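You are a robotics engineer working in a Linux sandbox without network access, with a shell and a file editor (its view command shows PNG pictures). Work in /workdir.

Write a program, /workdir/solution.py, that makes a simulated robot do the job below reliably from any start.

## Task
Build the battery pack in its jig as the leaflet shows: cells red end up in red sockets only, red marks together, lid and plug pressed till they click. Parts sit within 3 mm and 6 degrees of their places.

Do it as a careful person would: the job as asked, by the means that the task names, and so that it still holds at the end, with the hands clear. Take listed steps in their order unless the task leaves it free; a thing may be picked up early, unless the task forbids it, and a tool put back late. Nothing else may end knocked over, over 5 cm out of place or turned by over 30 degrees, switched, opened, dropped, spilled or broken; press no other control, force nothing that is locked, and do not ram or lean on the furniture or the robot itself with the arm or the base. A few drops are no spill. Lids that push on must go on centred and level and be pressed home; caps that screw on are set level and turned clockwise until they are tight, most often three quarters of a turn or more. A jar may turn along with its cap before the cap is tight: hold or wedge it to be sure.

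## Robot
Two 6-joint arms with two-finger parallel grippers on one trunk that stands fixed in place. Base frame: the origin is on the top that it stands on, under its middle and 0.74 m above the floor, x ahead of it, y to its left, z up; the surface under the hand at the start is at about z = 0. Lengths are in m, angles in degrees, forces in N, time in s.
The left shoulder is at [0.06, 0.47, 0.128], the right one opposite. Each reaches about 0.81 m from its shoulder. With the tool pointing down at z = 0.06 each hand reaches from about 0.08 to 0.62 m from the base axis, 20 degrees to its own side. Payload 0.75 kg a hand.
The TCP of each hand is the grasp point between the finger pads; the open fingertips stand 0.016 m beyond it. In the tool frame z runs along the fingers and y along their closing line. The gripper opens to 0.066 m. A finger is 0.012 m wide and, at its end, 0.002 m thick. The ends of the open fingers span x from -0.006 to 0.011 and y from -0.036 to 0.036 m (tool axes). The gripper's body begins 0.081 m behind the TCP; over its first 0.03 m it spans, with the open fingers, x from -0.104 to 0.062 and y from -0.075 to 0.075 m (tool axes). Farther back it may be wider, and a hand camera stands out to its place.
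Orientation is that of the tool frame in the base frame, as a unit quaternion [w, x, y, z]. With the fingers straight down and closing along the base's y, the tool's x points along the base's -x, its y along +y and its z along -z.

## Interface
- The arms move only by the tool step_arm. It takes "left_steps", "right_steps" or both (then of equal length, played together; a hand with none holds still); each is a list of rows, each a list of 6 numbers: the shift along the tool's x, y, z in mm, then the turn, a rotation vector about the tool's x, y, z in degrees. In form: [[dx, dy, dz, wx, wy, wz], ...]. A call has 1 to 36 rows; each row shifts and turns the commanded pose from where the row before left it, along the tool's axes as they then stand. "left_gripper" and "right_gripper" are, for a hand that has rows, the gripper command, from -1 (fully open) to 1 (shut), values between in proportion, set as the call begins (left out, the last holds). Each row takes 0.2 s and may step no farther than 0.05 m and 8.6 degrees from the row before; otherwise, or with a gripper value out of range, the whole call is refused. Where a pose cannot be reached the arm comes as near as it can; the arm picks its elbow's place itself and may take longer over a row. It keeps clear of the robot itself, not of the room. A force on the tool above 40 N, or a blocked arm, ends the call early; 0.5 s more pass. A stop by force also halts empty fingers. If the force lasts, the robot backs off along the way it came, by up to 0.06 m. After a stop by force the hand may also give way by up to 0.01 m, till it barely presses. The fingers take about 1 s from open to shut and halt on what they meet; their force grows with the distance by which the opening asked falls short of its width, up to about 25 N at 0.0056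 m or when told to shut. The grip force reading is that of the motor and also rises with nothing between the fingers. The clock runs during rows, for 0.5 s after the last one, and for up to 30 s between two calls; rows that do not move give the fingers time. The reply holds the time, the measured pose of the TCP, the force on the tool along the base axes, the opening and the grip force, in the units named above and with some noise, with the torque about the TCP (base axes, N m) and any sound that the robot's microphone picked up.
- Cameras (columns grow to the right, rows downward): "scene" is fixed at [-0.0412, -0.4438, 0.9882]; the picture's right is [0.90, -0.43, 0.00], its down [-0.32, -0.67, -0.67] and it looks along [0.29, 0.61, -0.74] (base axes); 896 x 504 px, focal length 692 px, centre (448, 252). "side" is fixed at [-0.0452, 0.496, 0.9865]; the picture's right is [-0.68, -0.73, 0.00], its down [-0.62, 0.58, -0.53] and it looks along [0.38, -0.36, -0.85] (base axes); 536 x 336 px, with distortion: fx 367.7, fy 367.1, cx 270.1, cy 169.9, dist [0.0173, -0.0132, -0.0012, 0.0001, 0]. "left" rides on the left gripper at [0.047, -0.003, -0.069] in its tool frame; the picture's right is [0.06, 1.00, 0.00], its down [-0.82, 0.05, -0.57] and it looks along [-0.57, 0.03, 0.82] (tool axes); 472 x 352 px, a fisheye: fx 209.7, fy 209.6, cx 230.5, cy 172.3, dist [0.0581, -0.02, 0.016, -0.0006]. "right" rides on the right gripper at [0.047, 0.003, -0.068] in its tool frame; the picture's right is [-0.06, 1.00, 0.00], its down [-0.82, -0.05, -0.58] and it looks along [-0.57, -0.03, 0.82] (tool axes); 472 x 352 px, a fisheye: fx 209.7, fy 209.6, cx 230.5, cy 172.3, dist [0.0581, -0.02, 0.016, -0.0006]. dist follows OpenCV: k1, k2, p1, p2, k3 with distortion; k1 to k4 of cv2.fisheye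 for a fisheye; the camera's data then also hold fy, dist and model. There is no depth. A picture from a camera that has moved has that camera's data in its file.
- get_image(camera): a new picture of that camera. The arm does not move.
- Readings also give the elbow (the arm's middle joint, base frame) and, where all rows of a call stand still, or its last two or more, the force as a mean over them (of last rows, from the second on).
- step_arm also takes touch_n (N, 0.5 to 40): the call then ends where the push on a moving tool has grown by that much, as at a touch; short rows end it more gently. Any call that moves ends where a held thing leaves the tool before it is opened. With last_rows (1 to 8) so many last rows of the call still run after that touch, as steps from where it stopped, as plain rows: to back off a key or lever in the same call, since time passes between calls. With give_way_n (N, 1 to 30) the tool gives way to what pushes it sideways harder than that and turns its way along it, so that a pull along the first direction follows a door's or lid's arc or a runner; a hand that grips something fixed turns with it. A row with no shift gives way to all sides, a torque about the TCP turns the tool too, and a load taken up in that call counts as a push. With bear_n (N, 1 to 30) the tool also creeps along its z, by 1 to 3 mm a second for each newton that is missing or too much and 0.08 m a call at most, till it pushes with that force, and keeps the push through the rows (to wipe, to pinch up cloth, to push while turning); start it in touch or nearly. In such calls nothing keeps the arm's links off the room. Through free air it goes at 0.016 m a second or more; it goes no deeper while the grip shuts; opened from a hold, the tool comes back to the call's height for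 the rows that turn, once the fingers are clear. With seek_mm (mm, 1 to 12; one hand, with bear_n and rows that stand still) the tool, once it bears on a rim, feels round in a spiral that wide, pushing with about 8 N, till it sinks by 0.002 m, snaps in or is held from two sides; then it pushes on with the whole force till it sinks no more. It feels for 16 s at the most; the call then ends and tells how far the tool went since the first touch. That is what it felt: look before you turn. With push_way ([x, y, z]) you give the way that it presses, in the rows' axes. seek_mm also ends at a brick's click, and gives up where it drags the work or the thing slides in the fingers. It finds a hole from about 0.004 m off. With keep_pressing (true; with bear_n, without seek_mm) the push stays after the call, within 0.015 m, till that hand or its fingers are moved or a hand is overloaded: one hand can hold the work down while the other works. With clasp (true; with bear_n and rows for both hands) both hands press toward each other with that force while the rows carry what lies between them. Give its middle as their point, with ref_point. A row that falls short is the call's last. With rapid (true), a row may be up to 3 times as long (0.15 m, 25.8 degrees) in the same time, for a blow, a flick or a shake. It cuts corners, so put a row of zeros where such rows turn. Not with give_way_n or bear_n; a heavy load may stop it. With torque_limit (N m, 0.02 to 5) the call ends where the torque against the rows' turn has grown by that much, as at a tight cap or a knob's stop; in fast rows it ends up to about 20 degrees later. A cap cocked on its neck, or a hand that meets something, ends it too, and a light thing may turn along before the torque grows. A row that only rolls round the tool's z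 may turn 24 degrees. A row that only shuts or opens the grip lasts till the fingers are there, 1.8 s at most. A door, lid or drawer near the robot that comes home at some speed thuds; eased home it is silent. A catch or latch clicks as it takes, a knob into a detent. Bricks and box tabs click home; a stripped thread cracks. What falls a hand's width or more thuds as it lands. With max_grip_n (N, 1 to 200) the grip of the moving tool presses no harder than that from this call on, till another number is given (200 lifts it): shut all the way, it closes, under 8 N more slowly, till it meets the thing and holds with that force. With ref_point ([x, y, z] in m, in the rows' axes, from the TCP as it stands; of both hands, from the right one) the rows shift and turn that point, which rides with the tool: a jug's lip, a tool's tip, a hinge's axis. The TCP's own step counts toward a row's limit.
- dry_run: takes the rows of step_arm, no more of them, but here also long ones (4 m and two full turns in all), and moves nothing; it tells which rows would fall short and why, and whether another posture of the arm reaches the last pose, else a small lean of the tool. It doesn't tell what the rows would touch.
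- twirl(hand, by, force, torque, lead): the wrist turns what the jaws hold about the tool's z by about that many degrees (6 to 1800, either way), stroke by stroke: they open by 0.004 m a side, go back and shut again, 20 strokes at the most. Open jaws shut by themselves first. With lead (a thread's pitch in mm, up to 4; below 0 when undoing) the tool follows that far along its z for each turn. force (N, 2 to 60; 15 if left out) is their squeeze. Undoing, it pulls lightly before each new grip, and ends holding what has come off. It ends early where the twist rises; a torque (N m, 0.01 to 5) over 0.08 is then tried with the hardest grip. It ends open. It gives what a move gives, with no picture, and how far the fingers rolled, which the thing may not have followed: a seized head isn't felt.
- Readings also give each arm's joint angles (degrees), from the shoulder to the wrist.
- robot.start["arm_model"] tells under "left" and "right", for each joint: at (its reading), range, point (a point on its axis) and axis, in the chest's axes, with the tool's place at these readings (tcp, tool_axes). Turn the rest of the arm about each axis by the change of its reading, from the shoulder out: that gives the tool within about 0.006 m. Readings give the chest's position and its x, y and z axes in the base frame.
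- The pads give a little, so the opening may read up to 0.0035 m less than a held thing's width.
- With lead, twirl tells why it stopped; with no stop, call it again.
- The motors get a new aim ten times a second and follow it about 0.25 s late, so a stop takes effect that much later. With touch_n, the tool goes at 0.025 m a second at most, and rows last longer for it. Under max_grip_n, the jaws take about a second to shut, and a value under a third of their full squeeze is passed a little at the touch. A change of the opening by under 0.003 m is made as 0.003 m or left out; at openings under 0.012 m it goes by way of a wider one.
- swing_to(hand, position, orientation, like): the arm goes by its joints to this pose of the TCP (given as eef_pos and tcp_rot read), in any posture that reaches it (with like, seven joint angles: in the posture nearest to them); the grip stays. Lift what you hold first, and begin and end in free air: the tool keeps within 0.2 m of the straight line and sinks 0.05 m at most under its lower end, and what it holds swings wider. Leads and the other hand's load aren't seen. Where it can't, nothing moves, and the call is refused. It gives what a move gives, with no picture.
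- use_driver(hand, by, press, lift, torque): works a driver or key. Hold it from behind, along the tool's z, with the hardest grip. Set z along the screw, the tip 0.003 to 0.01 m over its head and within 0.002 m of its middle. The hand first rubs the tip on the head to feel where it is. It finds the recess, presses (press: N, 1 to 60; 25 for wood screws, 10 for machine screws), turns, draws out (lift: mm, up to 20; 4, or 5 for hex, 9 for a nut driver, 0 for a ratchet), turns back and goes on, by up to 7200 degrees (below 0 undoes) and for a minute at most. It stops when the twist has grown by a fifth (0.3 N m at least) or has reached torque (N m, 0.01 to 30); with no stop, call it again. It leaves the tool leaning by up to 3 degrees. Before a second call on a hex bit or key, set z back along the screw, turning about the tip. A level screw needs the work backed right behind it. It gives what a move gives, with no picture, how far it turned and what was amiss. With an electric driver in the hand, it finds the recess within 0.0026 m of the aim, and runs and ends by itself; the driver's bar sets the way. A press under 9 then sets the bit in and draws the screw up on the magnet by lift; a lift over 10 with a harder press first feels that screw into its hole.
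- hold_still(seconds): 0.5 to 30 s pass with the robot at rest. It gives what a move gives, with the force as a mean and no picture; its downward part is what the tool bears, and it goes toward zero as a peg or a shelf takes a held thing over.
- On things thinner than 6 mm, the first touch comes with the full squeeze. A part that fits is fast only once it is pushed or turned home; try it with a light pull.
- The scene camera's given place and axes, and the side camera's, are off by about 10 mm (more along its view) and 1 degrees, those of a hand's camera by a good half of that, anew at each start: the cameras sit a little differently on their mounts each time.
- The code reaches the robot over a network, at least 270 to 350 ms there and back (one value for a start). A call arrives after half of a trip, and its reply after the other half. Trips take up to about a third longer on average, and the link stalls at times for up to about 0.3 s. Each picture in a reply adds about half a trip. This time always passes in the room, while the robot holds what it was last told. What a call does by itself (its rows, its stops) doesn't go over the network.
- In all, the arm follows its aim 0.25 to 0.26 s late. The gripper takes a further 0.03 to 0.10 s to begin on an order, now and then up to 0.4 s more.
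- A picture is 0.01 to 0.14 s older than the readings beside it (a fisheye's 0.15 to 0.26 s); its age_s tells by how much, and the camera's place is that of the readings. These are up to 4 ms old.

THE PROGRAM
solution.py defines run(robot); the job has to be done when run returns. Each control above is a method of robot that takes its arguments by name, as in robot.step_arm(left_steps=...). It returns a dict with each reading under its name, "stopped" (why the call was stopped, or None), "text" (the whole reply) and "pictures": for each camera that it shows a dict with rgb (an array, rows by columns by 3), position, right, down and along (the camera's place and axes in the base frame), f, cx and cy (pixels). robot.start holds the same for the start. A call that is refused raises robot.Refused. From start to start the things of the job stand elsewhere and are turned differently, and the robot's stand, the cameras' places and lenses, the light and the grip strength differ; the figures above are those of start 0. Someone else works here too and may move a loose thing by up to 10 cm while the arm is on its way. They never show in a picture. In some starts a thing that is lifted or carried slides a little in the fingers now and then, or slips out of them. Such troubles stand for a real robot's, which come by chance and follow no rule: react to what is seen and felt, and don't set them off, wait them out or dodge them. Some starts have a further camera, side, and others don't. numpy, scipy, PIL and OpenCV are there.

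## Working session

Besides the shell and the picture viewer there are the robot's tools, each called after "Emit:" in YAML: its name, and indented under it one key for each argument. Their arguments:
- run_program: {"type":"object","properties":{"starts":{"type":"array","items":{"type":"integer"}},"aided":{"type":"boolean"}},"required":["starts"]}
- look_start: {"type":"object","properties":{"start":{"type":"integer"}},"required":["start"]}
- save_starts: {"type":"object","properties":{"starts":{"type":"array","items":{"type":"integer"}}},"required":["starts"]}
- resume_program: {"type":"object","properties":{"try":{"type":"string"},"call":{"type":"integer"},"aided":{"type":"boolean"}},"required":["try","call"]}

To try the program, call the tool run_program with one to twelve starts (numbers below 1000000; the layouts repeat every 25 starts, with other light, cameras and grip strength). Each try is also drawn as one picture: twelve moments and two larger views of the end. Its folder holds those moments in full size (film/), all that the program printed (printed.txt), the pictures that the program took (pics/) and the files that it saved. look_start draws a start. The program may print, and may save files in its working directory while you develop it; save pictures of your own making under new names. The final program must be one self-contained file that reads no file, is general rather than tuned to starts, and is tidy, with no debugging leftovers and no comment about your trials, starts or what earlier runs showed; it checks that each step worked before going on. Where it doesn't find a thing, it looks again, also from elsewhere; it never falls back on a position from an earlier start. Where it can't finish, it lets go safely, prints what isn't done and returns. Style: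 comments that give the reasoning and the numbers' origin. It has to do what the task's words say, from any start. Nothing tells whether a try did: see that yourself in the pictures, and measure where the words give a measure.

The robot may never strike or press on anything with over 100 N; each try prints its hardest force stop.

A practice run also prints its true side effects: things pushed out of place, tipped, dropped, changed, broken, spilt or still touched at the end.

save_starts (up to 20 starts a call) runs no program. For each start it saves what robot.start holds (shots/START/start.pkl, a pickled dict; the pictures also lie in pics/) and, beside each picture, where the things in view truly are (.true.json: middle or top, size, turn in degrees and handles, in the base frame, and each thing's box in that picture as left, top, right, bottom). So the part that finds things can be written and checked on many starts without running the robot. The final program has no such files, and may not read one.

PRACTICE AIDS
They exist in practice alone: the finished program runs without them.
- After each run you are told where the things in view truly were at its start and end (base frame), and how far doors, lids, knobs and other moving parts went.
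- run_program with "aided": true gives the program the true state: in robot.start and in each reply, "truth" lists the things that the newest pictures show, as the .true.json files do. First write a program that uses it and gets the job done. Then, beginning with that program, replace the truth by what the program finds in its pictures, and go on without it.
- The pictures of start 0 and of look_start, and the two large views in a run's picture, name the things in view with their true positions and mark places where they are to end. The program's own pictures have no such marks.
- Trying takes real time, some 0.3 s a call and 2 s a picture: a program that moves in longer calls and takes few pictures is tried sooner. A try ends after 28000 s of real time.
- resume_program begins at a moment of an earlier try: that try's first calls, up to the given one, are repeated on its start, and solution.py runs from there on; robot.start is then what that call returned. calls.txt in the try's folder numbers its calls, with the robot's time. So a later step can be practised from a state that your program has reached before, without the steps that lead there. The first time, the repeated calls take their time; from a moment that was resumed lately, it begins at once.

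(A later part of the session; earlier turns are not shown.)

```bash
cd /workdir && sed -n 290,560p src/g_job.py; cat build.py tails/dbg.py tails/drop.py tails/f1.py
```

```text
                if least < (10 if thing.name == "cell" else 5):  # a lying cell is always taken aslant
                    break
        return best

    def set_down(self, grasps, later=()):
        thing, T = self.held, self.free_spot(grasps, list(later))
        self.travel(self.putting_at(T))
        self.check_grip(least=0)
        self.expect(self.arm.line(shifted(self.putting_at(T), Z * 0.02)))
        self.arm.lower(shifted(self.putting_at(T), -Z * 0.002))
        self.let_go()
        thing.T = flat(*thing.T[:2, 3], 0, 0) @ pose(T[:3, :3], Z * T[2, 3])

    def take(self, step):
        """Get a part for this step into a firm grasp; one that lies badly is moved first.

        A part that is perched on the seat is in any other's way, so it is the one to take.
        """
        def cost(thing):
            grasp, least = best_grasp(thing, grasps, self.obstacles(thing))
            # Cells that stand the right way up go first, since a lying one can serve either way.
            return least + 20 * (1 - thing.T[2, 2] * (1 if step.red_up else -1)), grasp, thing

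        grasps = grasps_of(step.name, step.red_up)
        for _ in range(3):
            choices = [cost(thing) for thing in self.unsure or self.things if thing.name == step.name]
            if not choices:
                raise Trouble(f"no {step.name} is to be seen")
            _, grasp, thing = min(choices, key=lambda choice: choice[0])
            if grasp is None:
                raise Trouble(f"the {step.name} lies where the hand can't get at it")
            self.pick(thing, grasp)
            if grasp.firm:
                return
            self.set_down(grasps)
        raise Trouble(f"the {step.name} could not be brought into reach")

    def choose_seat(self, step):
        """The seat that suits the hand best; best of all if the fingers could follow the part right down."""
        def cost(seat):
            tool, opening = self.host.T @ seat @ inv(self.in_hand), min(self.grasp.opening, round(self.grasp.width) + 9)
            obstacles = self.obstacles(self.held)
            return strain(shifted(tool, Z * step.let_go * MM), 0.04, opening, obstacles) + \
                0.3 * min(10, strain(tool, 0.04, round(self.grasp.width), obstacles))

        least, seat = min(((cost(seat), seat) for seat in step.seats), key=lambda choice: choice[0])
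        if least == np.inf:
            raise Trouble(f"the {step.name} can't be put in as it is held")
        return seat

    def over(self, seat, height):
        """The tool's pose that holds the part so many mm above its seat."""
        return shifted(self.host.T @ seat, Z * height * MM) @ inv(self.in_hand)

    def height(self, seat):
        return (self.arm.tool @ self.in_hand - self.host.T @ seat)[2, 3] / MM

    def foot(self, T):
        """Where the held part's lower end, which goes in first, is with the tool at T."""
        part = T @ self.in_hand
        return np.r_[apply(part, self.held.shape.middle)[:2], lowest(self.held.shape, part)]

    def line_up(self, T, close):
        self.arm.settle(T, apply(inv(T), self.foot(T)), close)

    def approach(self, step):
        """Line the part up high above its seat and come straight down, past posts and cells.

        Returns the seat; None if the part has turned in the fingers or met something on the way.
        """
        seat = self.choose_seat(step)
        self.travel(self.over(seat, step.rim))
        self.refit_host([self.check_grip()])
        above = self.lifted(self.over(seat, step.rim))
        if angle_between(self.arm.tool, above) > 5 * DEG:
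            return None
        self.expect(self.arm.line(above))
        self.line_up(above, 0.8 * MM)
        return seat if self.arm.lower(self.over(seat, step.rim + 3)) else None

    def aim(self, step, seat):
        """Look again and line the part up 3 mm over the rim. There is no room for a large correction."""
        self.refit_host([self.check_grip()])
        start, here = self.over(seat, step.rim + 3), self.arm.tool
        if norm(apply(start @ inv(here), self.foot(here))[:2] - self.foot(here)[:2]) > 4 * MM or \
                angle_between(start, here) > 8 * DEG:
            return False
        if angle_between(start, here) > 2 * DEG:
            self.arm.line(start, 0.004)
        self.line_up(start, 0.5 * MM)
        return True

    def insert(self, step):
        """The joints stick and slip by about 1 mm at the hand, which is all the play the parts have.
        So a miss is normal: lift, and try the next of the ATTEMPTS."""
        put_in, seat = self.plug_in if step.name == "plug" else self.feel_in, None
        for ahead, radius in ATTEMPTS:
            seat = self.approach(step) if seat is None else seat
            if seat is not None:
                aimed = shifted(seat, ahead * MM * self.host.T[:3, :3].T @ np.cross(self.arm.tool[:3, 1], Z))
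                if not self.aim(step, aimed):
                    seat = None
                elif put_in(step, aimed, radius):
                    self.things.remove(self.held)
                    self.unsure = [self.held]
                    return self.let_go()
                else:
                    self.arm.line(self.over(seat, step.rim + 3), 0.004, touching=True)
        raise Trouble(f"the {step.name} did not go in")

    def feel_in(self, step, seat, radius):
        """From just above the rim, get the part into its opening. How deep it gets tells if it is in."""
        arm = self.arm
        arm.line(self.over(seat, step.rim - 6.5), 0.004, touching=True)
        depth = step.rim - self.height(seat)
        entered = depth > 5.5 or depth > 3.5 and arm.reply["left_ft_force"][2] < 7
        if radius and not entered and not arm.clicked:
            arm.seek(radius, 9)
            entered = step.rim - self.height(seat) > 5
        if entered and not arm.clicked:
            arm.line(shifted(arm.tool, Z * ((step.let_go or -3) - self.height(seat)) * MM), 0.004, touching=True)
            if not step.let_go and self.height(seat) > 2 and not arm.clicked:
                arm.seek(4, 9)  # a long part can tip in the fingers, one end in and one on the rim
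            self.check_grip()
        return arm.clicked or entered and self.height(seat) < step.let_go + 4

    def plug_in(self, step, seat, radius):
        """The plug meets its catch 2 mm in, so its height says little: feel round and push till it clicks.

        One that has sunk in is never lifted, since it may have latched: it is left to be pressed.
        """
        arm = self.arm
        arm.line(self.over(seat, step.rim - 5), 0.004, touching=True)
        if arm.clicked:
            return True
        arm.seek(radius or 2, 18)
        sank = radius and "it sank" in (arm.reply["stopped"] or "")
        self.check_grip(least=0)
        return arm.clicked or sank or self.height(seat) < step.rim - 3.5

    def inspect(self, step):
        """Look at the seat from two sides. Returns the views, the part if it is seen there, and
        how many mm its highest corner is above the seat (inf if it is 2.5 mm aside or leans by 6 degrees)."""
        seat = self.host.T @ step.seats[0]
        views = self.views_from([looking_at(apply(seat, step.shape.middle), hand(*np.array(angles) * DEG), 0.2)
                                 for angles in SEAT_VIEWS])
        fit = max((self.fit(Thing(step.name, step.shape, shifted(seat, Z * up * MM)), views, spread(2, 4, 3, 3),
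                            (8, 5, 3, 2, 2)) for up in (0, step.rim / 2, step.rim)), key=lambda f: f.quality)
        if fit.quality < 0.45:
            return views, None, np.inf
        off = (fit.T - seat)[:3, 3] / MM
        true = norm(off[:2]) < 2.5 and fit.T[:3, 2] @ seat[:3, 2] > np.cos(6 * DEG)
        height = off[2] + np.abs(fit.T[2, :2]) @ step.shape.reach[:2] / MM
        return views, Thing(step.name, step.shape, fit.T), height if true else np.inf

    def press(self, part, top, opening):
        """Push down with the fingertips till it clicks. The arm gives 1 mm to 1.5 N, so 26 mm is 39 N."""
        arm = self.arm
        arm.grip(opening)
        touch = flat(*part.T[:3, 3], heading(self.pack.T)) @ Grasp((0, 0, top + 3.5), 0, 0, 0, 0, 0).T
        self.travel(shifted(touch, Z * 0.012))
        self.expect(arm.line(shifted(touch, Z * 0.008)))
        arm.settle(shifted(touch, Z * 0.008), PINCH)
        for depth in range(2, 27, 4):
            aim = arm.joints(shifted(touch, -Z * depth * MM))
            if not arm.play([aim + arm.lag(aim, arm.way) + arm.bias] * 3) or arm.clicked:
                break
        arm.line(shifted(touch, Z * 0.03), 0.004, touching=True)
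        arm.grip(FULL_OPENING)

    def secure(self, step):
        """Whether the part is home, after pressing if need be; it then counts as part of the pack.

        A click is proof. A part that looks home is never taken again: latched, it would lift the pack.
        """
        self.things = [thing for thing in self.things if thing not in self.unsure]
        views, part, height = self.inspect(step)
        self.unsure, home = [part] if part else [], height < step.rim / 2
        if step.press and height < step.rim + 1.5:
            for _ in range(3 if home else 1):
                if not self.arm.clicked:
                    self.press(part, *step.press)
                    views, part, height = self.inspect(step)
                    self.unsure = [part] if part else []
        if not (home or height < step.rim / 2 or step.press and self.arm.clicked):
            return False
        if self.pack:
            self.pack.shape = self.pack.shape.joined(step.shape, step.seats[0])
        else:
            self.pack = Thing("pack", step.shape, part.T)
            self.things.append(self.pack)
        self.wanted[step.name] -= 1
        self.unsure = []
        self.refit_host(views)
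        return True

    def come_clear(self):
        """After trouble: what is still held is set down, not dropped, and the hand goes up empty."""
        arm = self.arm
        if self.holding() and not arm.clicked:
            self.set_down(grasps_of(self.held.name))
        if self.held:
            self.things.remove(self.held)
            self.held = None
        if arm.opening < 0.06:
            arm.grip(min(FULL_OPENING, arm.opening / MM + 9))
        self.rise()
        arm.grip(FULL_OPENING)

    def persist(self, label, work, tries=8):
        """Do the work; after trouble come clear and try again. It is told whether this is a new try."""
        for again in range(tries):
            try:
                if again:
                    self.come_clear()
                return work(again)
            except Trouble as trouble:
                print(f"{label}: {trouble}")
        raise Trouble(f"gave up on the {label}")

    def mount(self, step, again):
        if step is WHOLE_PACK and self.pack:
            self.unsure, self.pack = [self.pack], None
        if (again or step is WHOLE_PACK) and self.secure(step):
            return
        if again or step.name in ("casing", "lid", "plug"):  # things may have been moved meanwhile
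            self.survey(self.scan())
        self.take(step)
        self.insert(step)
        if not self.secure(step):
            raise Trouble("it is not in its seat")

    def clear_plug(self, again):
        """A plug that the finished pack would hem in is moved while there is still room."""
        if again:
            self.survey(self.scan())
        grasps, later = grasps_of("plug"), [(FINISHED, self.jig.T @ WHOLE_PACK.seats[0])]
        for plug in [t for t in self.things if t.name == "plug"]:
            staying = [(t.shape, t.T) for t in self.fixed + self.things if t.name not in [s.name for s in STEPS]]
            if best_grasp(plug, grasps, staying + later)[1] > 8:
                grasp, cost = best_grasp(plug, grasps, self.obstacles(plug))
                if grasp:
                    self.pick(plug, grasp)
                    self.set_down(grasps, later)


def run(robot):
    job, steps = Job(robot), STEPS + [WHOLE_PACK]
    left = [step.label for step in steps]
    park_right_arm(robot)
    try:
        job.persist("jig", lambda again: job.survey(job.calibrate()), 3)
        job.persist("plug", job.clear_plug)
        for step in steps:
            job.arm.clicked = False
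            job.persist(step.label, functools.partial(job.mount, step))
            left.remove(step.label)
            if step.press and not job.arm.clicked:
                left.append(f"the click of the {step.label}")
    except Trouble as trouble:
        print(f"Stopped: {trouble}.")
    with contextlib.suppress(Trouble):
        job.persist("hand", lambda again: job.come_clear(), 2)
    print(f"Not done: {', '.join(left)}." if left else "The battery pack is built.")
import sys,glob
parts=[open(f).read().strip('\n') for f in sorted(glob.glob('/workdir/src/[a-z]_*.py'))]
if len(sys.argv)>1 and sys.argv[1]=='lib':
    open('/workdir/dev/lib.py','w').write('\n\n\n'.join(parts)+'\n'); sys.exit()
open('/workdir/dev/lib.py','w').write('\n\n\n'.join(parts)+'\n')
parts+=[open('/workdir/tails/'+f+'.py').read().strip('\n') for f in sys.argv[1:]]
open('/workdir/solution.py','w').write('\n\n\n'.join(parts)+'\n')
import pickle,time,traceback,builtins
np.set_printoptions(precision=1,suppress=True,linewidth=200)
U6=np.r_[[1e3]*3,[57.3]*3]
LOGF=open('log.txt','w'); PICS=[]; JOB=[]; TRUTH=[]
def say(*a): builtins.print(*a,file=LOGF); LOGF.flush()
def print(*a): say('PRINT',*a); builtins.print(*a)
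def wrapm(cls,name,before=None,after=None):
    f=getattr(cls,name)
    def g(self,*a,**k):
        s=before(self,*a,**k) if before else None
        r=f(self,*a,**k)
        if after: after(self,r,s,*a,**k)
        return r
    setattr(cls,name,g)
def _fit(self,f,s,thing,views,*a):
    T=thing.T; say(f'   fit {thing.name}{"(held)" if thing is self.held else ""} pic{len(PICS)-1} q{f.quality:.2f} n{f.count}',np.r_[f.T[:3,3]-T[:3,3],log6(f.T@inv(T))[3:]]*U6,'at',f.T[:3,3]*1e3)
    nm=lambda t: t.name if t.name!='pack' else t.shape.solids
    for v in views:
        L=PICS[v.index]['fits']; old=[x for x in L if x[3]==thing.name]
        if not old or old[0][4]<f.quality:
            L[:]=[x for x in L if x[3]!=thing.name]+[(nm(thing),f.T,[(nm(t),t.T) for t in self.things if t is not thing and norm(t.middle-thing.middle)<.15],thing.name,f.quality)]
wrapm(Job,'fit',after=_fit)
wrapm(Job,'look',after=lambda self,v,s:setattr(v,'index',len(PICS)-1))
class Spy:
    def __init__(self,robot): self.r=robot; self.truth=None
    def __getattr__(self,n): return getattr(self.r,n)
    def get_image(self,**k):
        r=self.r.get_image(**k); self.truth=r.get('truth'); return r
wrapm(Arm,'snap',after=lambda self,d,s:PICS.append(dict(pic=d,q=self.q.copy(),opening=self.opening,fits=[],t=self.reply['time'],truth=self.robot.truth)))
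def offs():
    j=JOB[0]; self=j.arm
    if j.held and j.jig and getattr(j,'step',None) and j.step.name==j.held.name and norm((self.tool@j.in_hand-j.jig.T)[:2,3])<.05:
        T=self.tool@j.in_hand; S=j.host.T@j.step.seats[0]; foot={'cell':-.035*(2*j.step.red_up-1),'plug':-.015}.get(j.step.name,0)
        return np.r_[(apply(T,Z*foot)-apply(S,Z*foot))*1e3,np.cross(S[:3,2],T[:3,2])[:2]*57.3,((heading(T)-heading(S)+np.pi/2)%np.pi*57.3-90)*(j.step.name!='cell')]
    return ''
def _line(self,ok,s,T,step=.02,touching=False):
    import sys
    if sys._getframe(2).f_code.co_name in('feel_in','plug_in','move_to_height'): say('  line',s,'->',offs(),'F',self.reply['left_ft_force'])
wrapm(Arm,'line',before=lambda *a,**k:offs(),after=_line)
def _call(self,ok,s,rows,aim,**o):
    r=self.reply; j=JOB[0]
    odd=[l[:150] for l in r['text'].split('\n') if l and not l.startswith(('time','left_','right_','chest','left joints','stopped'))]
    if not ok or (o and 'left_gripper' not in o) or odd:
        e=offs()
        if 'left the tool' in (r['stopped'] or ''):
            import sys; f=sys._getframe(); st=[]
            while f: st.append(f.f_code.co_name); f=f.f_back
            say(' DROP',j.held and j.held.name,f"+{r['time']-GRIP[0]:.0f}s",[n for n in st if n in('pick','rise','travel','insert','feel_in','plug_in','set_down','lower')][:2],'at',j.held and apply(self.tool@j.in_hand,j.held.shape.middle)*1e3)
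        say(f'  call t{r["time"]}',{k:v for k,v in o.items() if k!='push_way'},(r['stopped'] or '')[:110],odd or '','open',r['left_opening'],'F',r['left_ft_force'],e)
wrapm(Arm,'call',after=_call)
LAGS=[]
def _lag(self,ok,s,rows,aim,**o):
    import sys; f=sys._getframe(); st=[]
    while f: st.append(f.f_code.co_name); f=f.f_back
    st=[n for n in st if n not in('g','_lag','call','play','<genexpr>','follow')]
    LAGS.append(dict(aim=aim.copy(),q0=s[0],aim0=s[1],q=self.q.copy(),way=self.way.copy(),ok=ok,by=st[:3],n=len(rows),F=self.reply['left_ft_force'],o=list(o)))
wrapm(Arm,'call',before=lambda self,*a,**k:(self.q.copy(),self.aim.copy()),after=_lag)
wrapm(Job,'__init__',before=lambda self,robot:JOB.append(self))
wrapm(Job,'mount',before=lambda self,st,again:(setattr(self,'step',st),again or say('STEP',st.label,'t',self.arm.reply['time'])))
wrapm(Job,'pick',before=lambda self,t,g:say(' PICK',t.name,t.middle*1e3,'firm' if g.firm else 'FETCH',g.width,g.opening,'tilt',round(np.arccos(-(t.T@g.T)[2,2])/DEG),'cost',round(g.cost+strain(t.T@g.T,TRAVEL,g.opening,self.obstacles(t)),1),'q',(ik(t.T@g.T)/DEG).round()))
wrapm(Job,'set_down',before=lambda self,*a:self.held,after=lambda self,r,t,*a:say(' SETDOWN',t.name,t.middle*1e3))
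wrapm(Job,'survey',after=lambda self,r,s,v:say(' SURVEY pic',len(PICS)-1,'; '.join(f"{t.name}{'' if t.name!='cell' else round(t.T[2,2])} {(t.middle*1e3).round().astype(int)}" for t in self.things+self.fixed[2:])))
wrapm(Job,'inspect',after=lambda self,r,s,st:say(' INSPECT',bool(r[2]<st.rim/2),round(r[2],1),r[1] and (r[1].T-self.host.T@st.seats[0])[:3,3]*1e3,'pic',len(PICS)-1))
wrapm(Job,'press',after=lambda self,*a:say(' PRESS',self.arm.clicked,self.arm.reply['time']))
NAMES={'pack base':'base','pack cell':'cell','pack casing':'casing','contact lid':'lid','safety plug':'plug','cell stand':'cell stand','plug stand':'plug stand'}
def _cmp(self,r,s,views):
    seen=[]; A=pose(p=SHOULDER)@flat(0,0,0,wrap(heading(self.jig.T)+np.pi/2))@pose(p=-SHOULDER)
    for v in views:
        for t in PICS[v.index].get('truth') or []:
            if t['name'] in NAMES and not any(u['name']==t['name'] and norm(np.subtract(u['centre'],t['centre']))<.004 for u in seen): seen.append(t)
    for t in seen:
        d=min([norm(u.middle-apply(A,np.array(t['centre']))) for u in self.things if u.name==NAMES[t['name']]]+[9])
        inpack=self.pack and norm((self.jig.T[:3,3]-apply(A,np.array(t['centre'])))[:2])<.04 and (t['tilt']<3 or t['tilt']>177)
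        odd=5<t['tilt']<80 or 100<t['tilt']<175 or (t['tilt']>80 and t['name'] not in('pack cell','safety plug')) or (t['name']=='pack cell' and 80<=t['tilt']<=100)
        if (d>.016 and not inpack) or (odd and t['name']!='safety plug'): say(' TRUTH','MISSED' if d>.016 else 'odd',t['name'],t['centre'],'tilt',t['tilt'],'yaw',t['yaw'],'pic',len(PICS)-1)
wrapm(Job,'survey',after=_cmp)
GRIP=[0]
wrapm(Arm,'grip',after=lambda self,r,s,o:GRIP.__setitem__(0,self.reply['time']) if o==0 else None)
wrapm(Job,'check_grip',before=lambda self,**k:self.gripped,after=lambda self,r,g,**k:self.gripped is g or say(' SLID',self.held.name,f"+{self.arm.reply['time']-GRIP[0]:.0f}s",np.r_[apply(self.gripped@inv(g),PINCH)-PINCH,log6(self.gripped@inv(g))[3:]]*U6,'pic',len(PICS)-1))
_run=run
def run(robot):
    t0=time.process_time()
    try: _run(Spy(robot))
    except Exception: say(traceback.format_exc()); builtins.print('CRASH')
    job=JOB[0]; a=job.arm; say('END t',a.reply['time'],'cpu',round(time.process_time()-t0))
    pickle.dump(dict(lags=LAGS,pics=PICS,cal=(a.mount,a.offset,a.flex),table=job.table,things=[(t.name,t.T) for t in job.things+job.fixed]),open('log.pkl','wb'))
# forced drops, for testing the recovery only
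import os
RNG=np.random.default_rng(int(os.getcwd().split('start')[-1].split('/')[0]) if 'start' in os.getcwd() else None)
DROPS=dict(FORCE); ARMED=[None]
def _arm(self,step):
    if step.label in DROPS and ARMED[0] is None:
        lo,hi=DROPS.pop(step.label); ARMED[0]=RNG.uniform(lo,hi)
wrapm(Job,'approach',before=_arm)
_play=Arm.play
def play(self,aims):
    import sys; f=sys._getframe(); st=[]
    while f: st.append(f.f_code.co_name); f=f.f_back
    if ARMED[0] is None or 'travel' not in st or 'rise' in st or 'approach' not in st: return _play(self,aims)
    share,ARMED[0]=ARMED[0],None; k=int(np.clip(round(share*len(aims))-1,0,len(aims)-1)); j=JOB[0]
    if k: _play(self,aims[:k])
    part=aims[k:k+3] if share>0 else [self.aim]*3
    self.call(rows_along([fk(q) for q in [self.aim,*part]]),part[-1],left_gripper=max(-1,1-2*(j.grasp.width+10)/66))
    say(' DROP',j.held.name,f'forced{share:.2f}','at',apply(self.tool@j.in_hand,j.held.shape.middle)*1e3)
    self.grip(0); self.dropped=True; self.reply=dict(self.reply,stopped='x: the held thing left the tool'); return False
Arm.play=play
FORCE={'cell 1':(-.2,.7),'cell 2':(0,.7),'cell 4':(0,.7),'plug':(-.2,.7)}
```

```bash
cd /workdir && cat dev/ed.py dev/summ.py; grep -n "out of reach" -m3 runs/023_start34/log.txt | cut -c1-500; grep -n "PRINT\|PICK\|DROP\|SETDOWN" runs/023_start34/log.txt | cut -c1-220 | head -40; grep -n "out of reach" -m2 runs/023_start34/calls.txt | cut -c1-400
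```

```text
class Ed:
    def __init__(s,p): s.p='/workdir/'+p; s.s=open(s.p).read()
    def rep(s,a,b):
        assert s.s.count(a)==1,(s.s.count(a),a)
        s.s=s.s.replace(a,b); return s
    def cut(s,a,b,new=''):
        i=s.s.index(a); j=s.s.index(b,i); old=s.s[i:j]; s.s=s.s[:i]+new+s.s[j:]; return old
    def save(s): open(s.p,'w').write(s.s)
"""python dev/summ.py NNN : one compact line per try"""
import sys,glob,re
for d in sorted(glob.glob(f'/workdir/runs/{sys.argv[1]}*'),key=lambda d:int(d.split('start')[1])):
    try: L=open(d+'/log.txt').read().split('\n')
    except: print(d,'no log'); continue
    out=[]; n=0; sk=0; cur='pre'
    def flush():
        if notes or (cur!='pre' and (n!=1 or sk>(cur=='plug'))): out.append(f"{cur}:{n}{'s'*sk}"+(''.join(notes)))
    notes=[]
    for l in L:
        if l.startswith('STEP'): flush(); cur=l.split(' t ')[0][5:].replace('cell ','c'); n=0; sk=0; notes=[]
        elif l.startswith('  line'):
            m=re.findall(r'\[([^\]]*)\]',l)
            if len(m)==3:
                a,b=float(m[0].split()[2]),float(m[1].split()[2]); rim={'base':8.5,'lid':7.5,'plug':7.3}.get(cur,22)
                if a>rim and b<a-.5: n+=1
        elif 'seek_mm' in l: sk+=1
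        elif 'FETCH' in l: notes.append('(F'+l.split()[1][:2]+')')
        elif l.startswith('PRINT') and 'built' not in l and 'left the tool' not in l: notes.append('<'+l[6:].split(': ',1)[1][:35]+'>')
        elif l.startswith(' DROP'): notes.append('[DROP '+' '.join(l.split(' at ')[0].split()[2:]).replace(chr(39),'')+']')
        elif l.startswith(' SLID'): notes.append('~'+l.split()[2])
        elif l.startswith(' TRUTH'): notes.append('['+l[7:].split(' yaw')[0]+']')
        elif 'Traceback' in l: notes.append('CRASH')
        elif 'heard' in l and 'snap' not in l: notes.append('{'+l.split('heard: ')[1][:8].strip("']")+'}')
        elif 'INSPECT False' in l: notes.append('!')
        elif l.startswith(' PRESS'): notes.append('P' if 'True' in l else 'p')
    flush(); out=[re.sub(r'((?:[<\[!(][^<>]*?){1,4}>)\1+',r'\1xN',o) for o in out]; print(d.split('_')[1],'BUILT' if any('built' in l for l in L) else 'FAILED',' '.join(out),*[l[4:] for l in L if l.startswith('END')])
225:  call t829.9 {}  ["left hand out of reach, approached as far as the arm can: row 4 (row 4: the arm would meet the robot's body; short by 0.009 m and 0.0 degrees)"] open 0.0659 F [-0.5, -1.0, 3.0] 
227:  call t832.9 {}  ["left hand out of reach, approached as far as the arm can: row 1 (row 1: the arm would meet the robot's body; short by 0.015 m and 2.0 degrees)"] open 0.0306 F [-1.4, 0.7, 8.4] 
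228:  call t834.0 {}  ["left hand out of reach, approached as far as the arm can: row 1 (row 1: the arm would meet the robot's body; short by 0.016 m and 2.0 degrees)"] open 0.0302 F [-1.4, 1.7, 8.2] 
3: PICK base [452.3 170.8  44.1] firm 51.7 66 tilt 0 cost 0.2 q [-37.  34.  78.   0.  68.  23.]
28: PICK cell [212.2 378.8  41.3] firm 21 40 tilt 0 cost 0.0 q [-31. -27. 145.   0.  62.  -1.]
35: DROP cell forced-0.20 at [213.9 379.7 142.2]
36:PRINT cell 1: the held thing left the tool
43: PICK cell [264.7 331.4  41.8] firm 21 40 tilt 0 cost 0.0 q [-34. -13. 133.  -0.  60.  -4.]
68: PICK cell [194.2 448.5  36.6] firm 21 40 tilt 0 cost 0.1 q [-10. -37. 152.   1.  65.   5.]
75: DROP cell forced0.61 at [315.6 232.9 140.2]
76:PRINT cell 2: the held thing left the tool
84: PICK cell [473.3 285.1  37.6] firm 21 40 tilt 1 cost 0.1 q [-24.  23.  87.   0.  69.   6.]
109: PICK cell [212.2 269.1  35.5] firm 21 40 tilt 0 cost 0.1 q [-53. -11. 133.  -0.  58.   7.]
134: PICK cell [316.4 379.7  41.6] firm 21 40 tilt 0 cost 0.1 q [-20.  -8. 129.   1.  59.  -5.]
140: DROP cell forced0.17 at [326.7 305.9 141.5]
141:PRINT cell 4: the held thing left the tool
150: PICK cell [328.6 427.7  14.9] firm 21 40 tilt 51 cost 6.4 q [ 30.  15. 132. -46.  71. 130.]
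152:PRINT cell 4: the cell is not where it was
161: PICK cell [290.2 384.   33.9] FETCH 21 40 tilt 0 cost 10.3 q [-26.  -6. 135.  -0.  51.  55.]
170: SETDOWN cell [380.7 440.9  10.5]
171: PICK cell [380.7 440.9  10.5] firm 21 40 tilt 35 cost 7.1 q [-22.  28. 100.  21.  82.  29.]
198: PICK cell [325.1 427.   24.2] firm 21 40 tilt 36 cost 5.7 q [ -34.   11.  121.   28.   75. -145.]
223: PICK cell [161.5 397.7  11.2] FETCH 21 30 tilt 15 cost 16.1 q [-50. -17. 153.  -0.  59.  88.]
231:PRINT cell 6: a finger met something beside the cell
232:PRINT cell 6: a move was refused: row 1 steps farther than a row can; nothing moved
233:PRINT cell 6: a move was refused: row 1 steps farther than a row can; nothing moved
234:PRINT cell 6: a move was refused: row 1 steps farther than a row can; nothing moved
235:PRINT cell 6: a move was refused: row 1 steps farther than a row can; nothing moved
236:PRINT cell 6: a move was refused: row 1 steps farther than a row can; nothing moved
237:PRINT cell 6: a move was refused: row 1 steps farther than a row can; nothing moved
238:PRINT cell 6: a move was refused: row 1 steps farther than a row can; nothing moved
239:PRINT Stopped: gave up on the cell 6.
240:PRINT hand: a move was refused: row 1 steps farther than a row can; nothing moved
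241:PRINT hand: a move was refused: row 1 steps farther than a row can; nothing moved
242:PRINT Not done: cell 6, casing, lid, plug, pack in the jig.
```

```bash
cd /workdir && grep -n "PRINT\|PICK\|DROP\|SETDOWN\|TRUTH" runs/023_start45/log.txt | cut -c1-220 | head -40; echo; grep -n "PRINT\|PICK\|DROP\|SETDOWN\|TRUTH" runs/023_start26/log.txt | cut -c1-220 | tail -22; cat dev/t_job.py dev/t_job2.py
```

```text
3: PICK base [167.2 139.   43.4] firm 51.7 66 tilt 0 cost 0.1 q [-72.  10. 117.   0.  53.  16.]
33: PICK cell [313.1 346.1  41.3] firm 21 40 tilt 0 cost 0.0 q [-26.  -6. 127.   0.  60.   4.]
39: DROP cell forced0.32 at [310.6 244.9 141.6]
40:PRINT cell 1: the held thing left the tool
46: TRUTH odd pack cell [0.31, 0.374, 0.032] tilt 90 yaw 0.0 pic 37
47: PICK cell [262.7 395.9  42. ] firm 21 40 tilt 0 cost 0.1 q [-20. -19. 139.   0.  60.  -5.]
72: PICK cell [212.9 484.7  35.2] firm 21 40 tilt 0 cost 0.0 q [  5. -32. 150.   0.  62.   5.]
79: DROP cell forced0.37 at [320.7 354.4 139.9]
80:PRINT cell 2: the held thing left the tool
86: TRUTH odd pack cell [0.269, 0.486, 0.011] tilt 90 yaw 1.0 pic 59
87: TRUTH odd pack cell [0.31, 0.374, 0.032] tilt 90 yaw 0.0 pic 59
88: PICK cell [198.7 290.9  35.1] firm 21 40 tilt 0 cost 0.1 q [-53. -16. 138.   0.  58.   7.]
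114: PICK cell [365.3 343.7  41.1] firm 21 40 tilt 0 cost 0.3 q [-23.   2. 117.  -0.  61.  37.]
139: PICK cell [367.3 391.7  42. ] firm 21 40 tilt 0 cost 0.0 q [-14.  -0. 120.  -0.  60.   1.]
146: DROP cell forced0.53 at [334.6 246.1 141.9]
147:PRINT cell 4: the held thing left the tool
153: TRUTH odd pack cell [0.269, 0.486, 0.011] tilt 90 yaw 1.0 pic 89
154: TRUTH odd pack cell [0.31, 0.374, 0.032] tilt 90 yaw 0.0 pic 89
155: TRUTH odd pack cell [0.399, 0.243, 0.011] tilt 90 yaw -147.0 pic 89
156: PICK cell [317.  371.7  33.4] firm 21 40 tilt 59 cost 7.0 q [ 23.  14. 136. -55.  74. 151.]
181: PICK cell [276.9 483.2  12. ] firm 21 40 tilt 36 cost 6.3 q [ 39.   7. 136. -31.  65. -32.]
207:PRINT cell 6: the cell lies where the hand can't get at it
213: TRUTH odd pack cell [0.399, 0.243, 0.011] tilt 90 yaw -147.0 pic 116
214:PRINT cell 6: the cell lies where the hand can't get at it
220: TRUTH odd pack cell [0.399, 0.243, 0.011] tilt 90 yaw -147.0 pic 127
221:PRINT cell 6: the cell lies where the hand can't get at it
227: TRUTH odd pack cell [0.399, 0.243, 0.011] tilt 90 yaw -147.0 pic 138
228:PRINT cell 6: the cell lies where the hand can't get at it
234: TRUTH odd pack cell [0.399, 0.243, 0.011] tilt 90 yaw -147.0 pic 149
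235:PRINT cell 6: the cell lies where the hand can't get at it
241: TRUTH odd pack cell [0.399, 0.243, 0.011] tilt 90 yaw -147.0 pic 160
242:PRINT cell 6: the cell lies where the hand can't get at it
248: TRUTH odd pack cell [0.399, 0.243, 0.011] tilt 90 yaw -147.0 pic 171
249:PRINT cell 6: the cell lies where the hand can't get at it
255: TRUTH odd pack cell [0.399, 0.243, 0.011] tilt 90 yaw -147.0 pic 182
256:PRINT cell 6: the cell lies where the hand can't get at it
257:PRINT Stopped: gave up on the cell 6.
258:PRINT Not done: cell 6, casing, lid, plug, pack in the jig.

469: SETDOWN plug [480.6 374.8  12.4]
470: PICK plug [480.6 374.8  12.4] FETCH 13.9 32 tilt 12 cost 4.1 q [-14.  17. 110.   3.  42.  -5.]
480: SETDOWN plug [481.  374.7  12.5]
481: PICK plug [481.  374.7  12.5] FETCH 13.9 32 tilt 11 cost 4.1 q [-13.  17. 109.   2.  43.  -4.]
490: SETDOWN plug [480.9 374.6  12.6]
491:PRINT plug: the plug could not be brought into reach
497: PICK plug [480.8 373.8  12.4] FETCH 13.9 32 tilt 27 cost 4.0 q [-13.  11. 123.  -1.  19.  -1.]
507: SETDOWN plug [483.7 375.   12.3]
508: PICK plug [483.7 375.   12.3] FETCH 13.9 32 tilt 12 cost 4.0 q [-12.  17. 109.  -1.  42.  -0.]
518: SETDOWN plug [482.2 374.3  12.5]
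519: PICK plug [482.2 374.3  12.5] FETCH 13.9 32 tilt 12 cost 4.0 q [-12.  17. 109.  -1.  42.   1.]
528: SETDOWN plug [483.2 374.3  12.5]
529:PRINT plug: the plug could not be brought into reach
535: PICK plug [483.2 373.8  12.6] FETCH 13.9 32 tilt 13 cost 4.0 q [-13.  16. 110.   0.  40.  -0.]
545: SETDOWN plug [484.  374.8  12.9]
546: PICK plug [484.  374.8  12.9] FETCH 13.9 32 tilt 22 cost 4.0 q [-13.  13. 119.   0.  27.   0.]
556: SETDOWN plug [484.1 375.2  12.9]
557: PICK plug [484.1 375.2  12.9] FETCH 13.9 32 tilt 22 cost 4.0 q [-13.  13. 118.   0.  27.   0.]
567: SETDOWN plug [484.2 375.4  12.9]
568:PRINT plug: the plug could not be brought into reach
569:PRINT Stopped: gave up on the plug.
570:PRINT Not done: plug, pack in the jig.
"""offline: the job's decisions on true layouts, no robot. python dev/t_job.py [layouts]"""
from t_plan import *
import lib
def jig_x(i):
    for t in lay.things(i):
        if t['name']=='leaflet' and t['centre'][1]<0: return t['centre'][0]-.319
    return {t['name']:t['centre'][0] for t in lay.things(i)}['flight camera']-.065
class A: clicked=False
class Fake(Job):
    def __init__(s,i):
        W=world(i); s.fixed=[t for t in W if t.name in('foot','pole','leaflet')]; s.jig=Thing('jig',JIG,flat(jig_x(i),.215,0,-np.pi/2))
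        s.things=[s.jig]+[t for t in W if t not in s.fixed]; s.pack=s.held=None; s.msg=[]; s.arm=A(); s.unsure=[]
        if len(s.fixed)<3: s.fixed.append(Thing('leaflet',LEAFLET,flat(jig_x(i)+.319-.096,.215,0,0)@LEAFLET_LEAN))
    def pick(s,t,g):
        c=g.cost+strain(t.T@g.T,TRAVEL,g.opening,s.obstacles(t)); s.held,s.grasp,s.in_hand,s.origin=t,g,inv(g.T),t.T
        if c>3.5 or not g.firm: s.msg.append(f"{t.name}{'' if g.firm else '*'} c{c:.0f} w{g.width:.0f} t{np.arccos(-(t.T@g.T)[2,2])/DEG:.0f}")
    def set_down(s,grasps,later=()):
        t0=time.time(); T=s.free_spot(grasps,list(later)); s.msg.append(f'->{(T[:2,3]*1e3).round().astype(int)}'+f' {time.time()-t0:.0f}s'*(time.time()-t0>3)); s.held.T=T; s.held=None
    def put(s,step):
        seat=s.choose_seat(step); tool=s.host.T@seat@inv(s.in_hand)
        c=strain(shifted(tool,Z*step.let_go*MM),.04,min(s.grasp.opening,round(s.grasp.width)+9),s.obstacles(s.held))
        if c>7: s.msg.append(f'seat {step.label} c{c:.0f}')
        s.things.remove(s.held); s.held=None
        if s.pack: s.pack.shape=s.pack.shape.joined(step.shape,step.seats[0])
        else: s.pack=Thing('pack',BASE,s.jig.T@step.seats[0]); s.things.append(s.pack)
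def play(j,hook=None):
    try:
        j.clear_plug(0)
        for step in STEPS:
            j.take(step)
            if hook: hook(j,step)
            j.put(step)
    except Trouble as e: j.msg.append(f'TROUBLE {e}')
if __name__=='__main__':
  for i in (map(int,sys.argv[1:]) if sys.argv[1:] else range(25)):
    j=Fake(i); t0=time.time(); n=len(j.things); play(j); print(i,f'{time.time()-t0:.0f}s n{n}','; '.join(j.msg),flush=True)
"""offline: lying or wrongly standing cells at random places; how many regrasps to a firm grasp?"""
from t_job import *
rng=np.random.default_rng(int(sys.argv[1])); res=[]
for n in range(int(sys.argv[2])):
    j=Fake(int(rng.integers(25))); j.things=[t for t in j.things if t.name not in('cell','base')]; j.pack=Thing('pack',BASE,j.jig.T@STEPS[0].seats[0]); j.things.append(j.pack)
    step=STEPS[1+rng.integers(6)]; lying=rng.random()<.75
    while 1:
        T=flat(rng.uniform(.12,.53),rng.uniform(-.06,.52),0,rng.uniform(0,6.3))@(pose(ON_ITS_SIDE,Z*.0105) if lying else pose(p=Z*.035)@(UPSIDE_DOWN if step.red_up else np.eye(4)))
        if min(gap(CELL,T,*o) for o in j.obstacles())>0.0005: break
    j.things.append(Thing('cell',CELL,T)); t0=time.time()
    try: j.take(step); j.put(step)
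    except Trouble as e: j.msg.append(f'TROUBLE {e}')
    print('L' if lying else 'S',(T[:2,3]*1e3).round(),f'{time.time()-t0:.0f}s','; '.join(j.msg),flush=True)
```

```bash
cd /workdir && grep -l "out of reach" runs/*/log.txt; grep -h "^  call t" runs/02[0-3]*/log.txt | sed -E 's/^  call t[0-9.]+ \{[^}]*\} //; s/ open .*//; s/[0-9]+(\.[0-9]+)?/N/g' | sort | uniq -c | sort -rn | head -30 | cut -c1-230
```

```text
runs/023_start34/log.txt
     26  ['heard: thud']
     16  ['heard: snap']
      9 stopped in row N (left hand): the held thing left the tool; the commanded pose is now the measured one 
      9 stopped in row N (left hand): it sank and bears again, or is held from two sides; the commanded pose is now th ['the left tool went since the first touch: [-N, N, -N]', 'heard: snap']
      6  ['the left tool went since the first touch: [N, N, -N]']
      6  ['the left tool went since the first touch: [-N, N, -N]']
      5  ["left hand out of reach, approached as far as the arm can: row N (row N: the arm would meet the robot's body; short by N m and N degrees)"]
      3 stopped in row N (left hand): it sank and bears again, or is held from two sides; the commanded pose is now th ['the left tool went since the first touch: [N, -N, -N]', 'heard: snap']
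      3 stopped in row N (left hand): it sank and bears again, or is held from two sides; the commanded pose is now th ['the left tool went since the first touch: [-N, -N, -N]', 'heard: snap']
      2 stopped in row N (left hand): it sank and bears again, or is held from two sides; the commanded pose is now th ['the left tool went since the first touch: [N, N, -N]', 'heard: snap']
      2  ['the left tool went since the first touch: [N, -N, -N]']
      2  ['heard: thud, thud']
      1  ['the left tool went since the first touch: [N, -N, N]']
```

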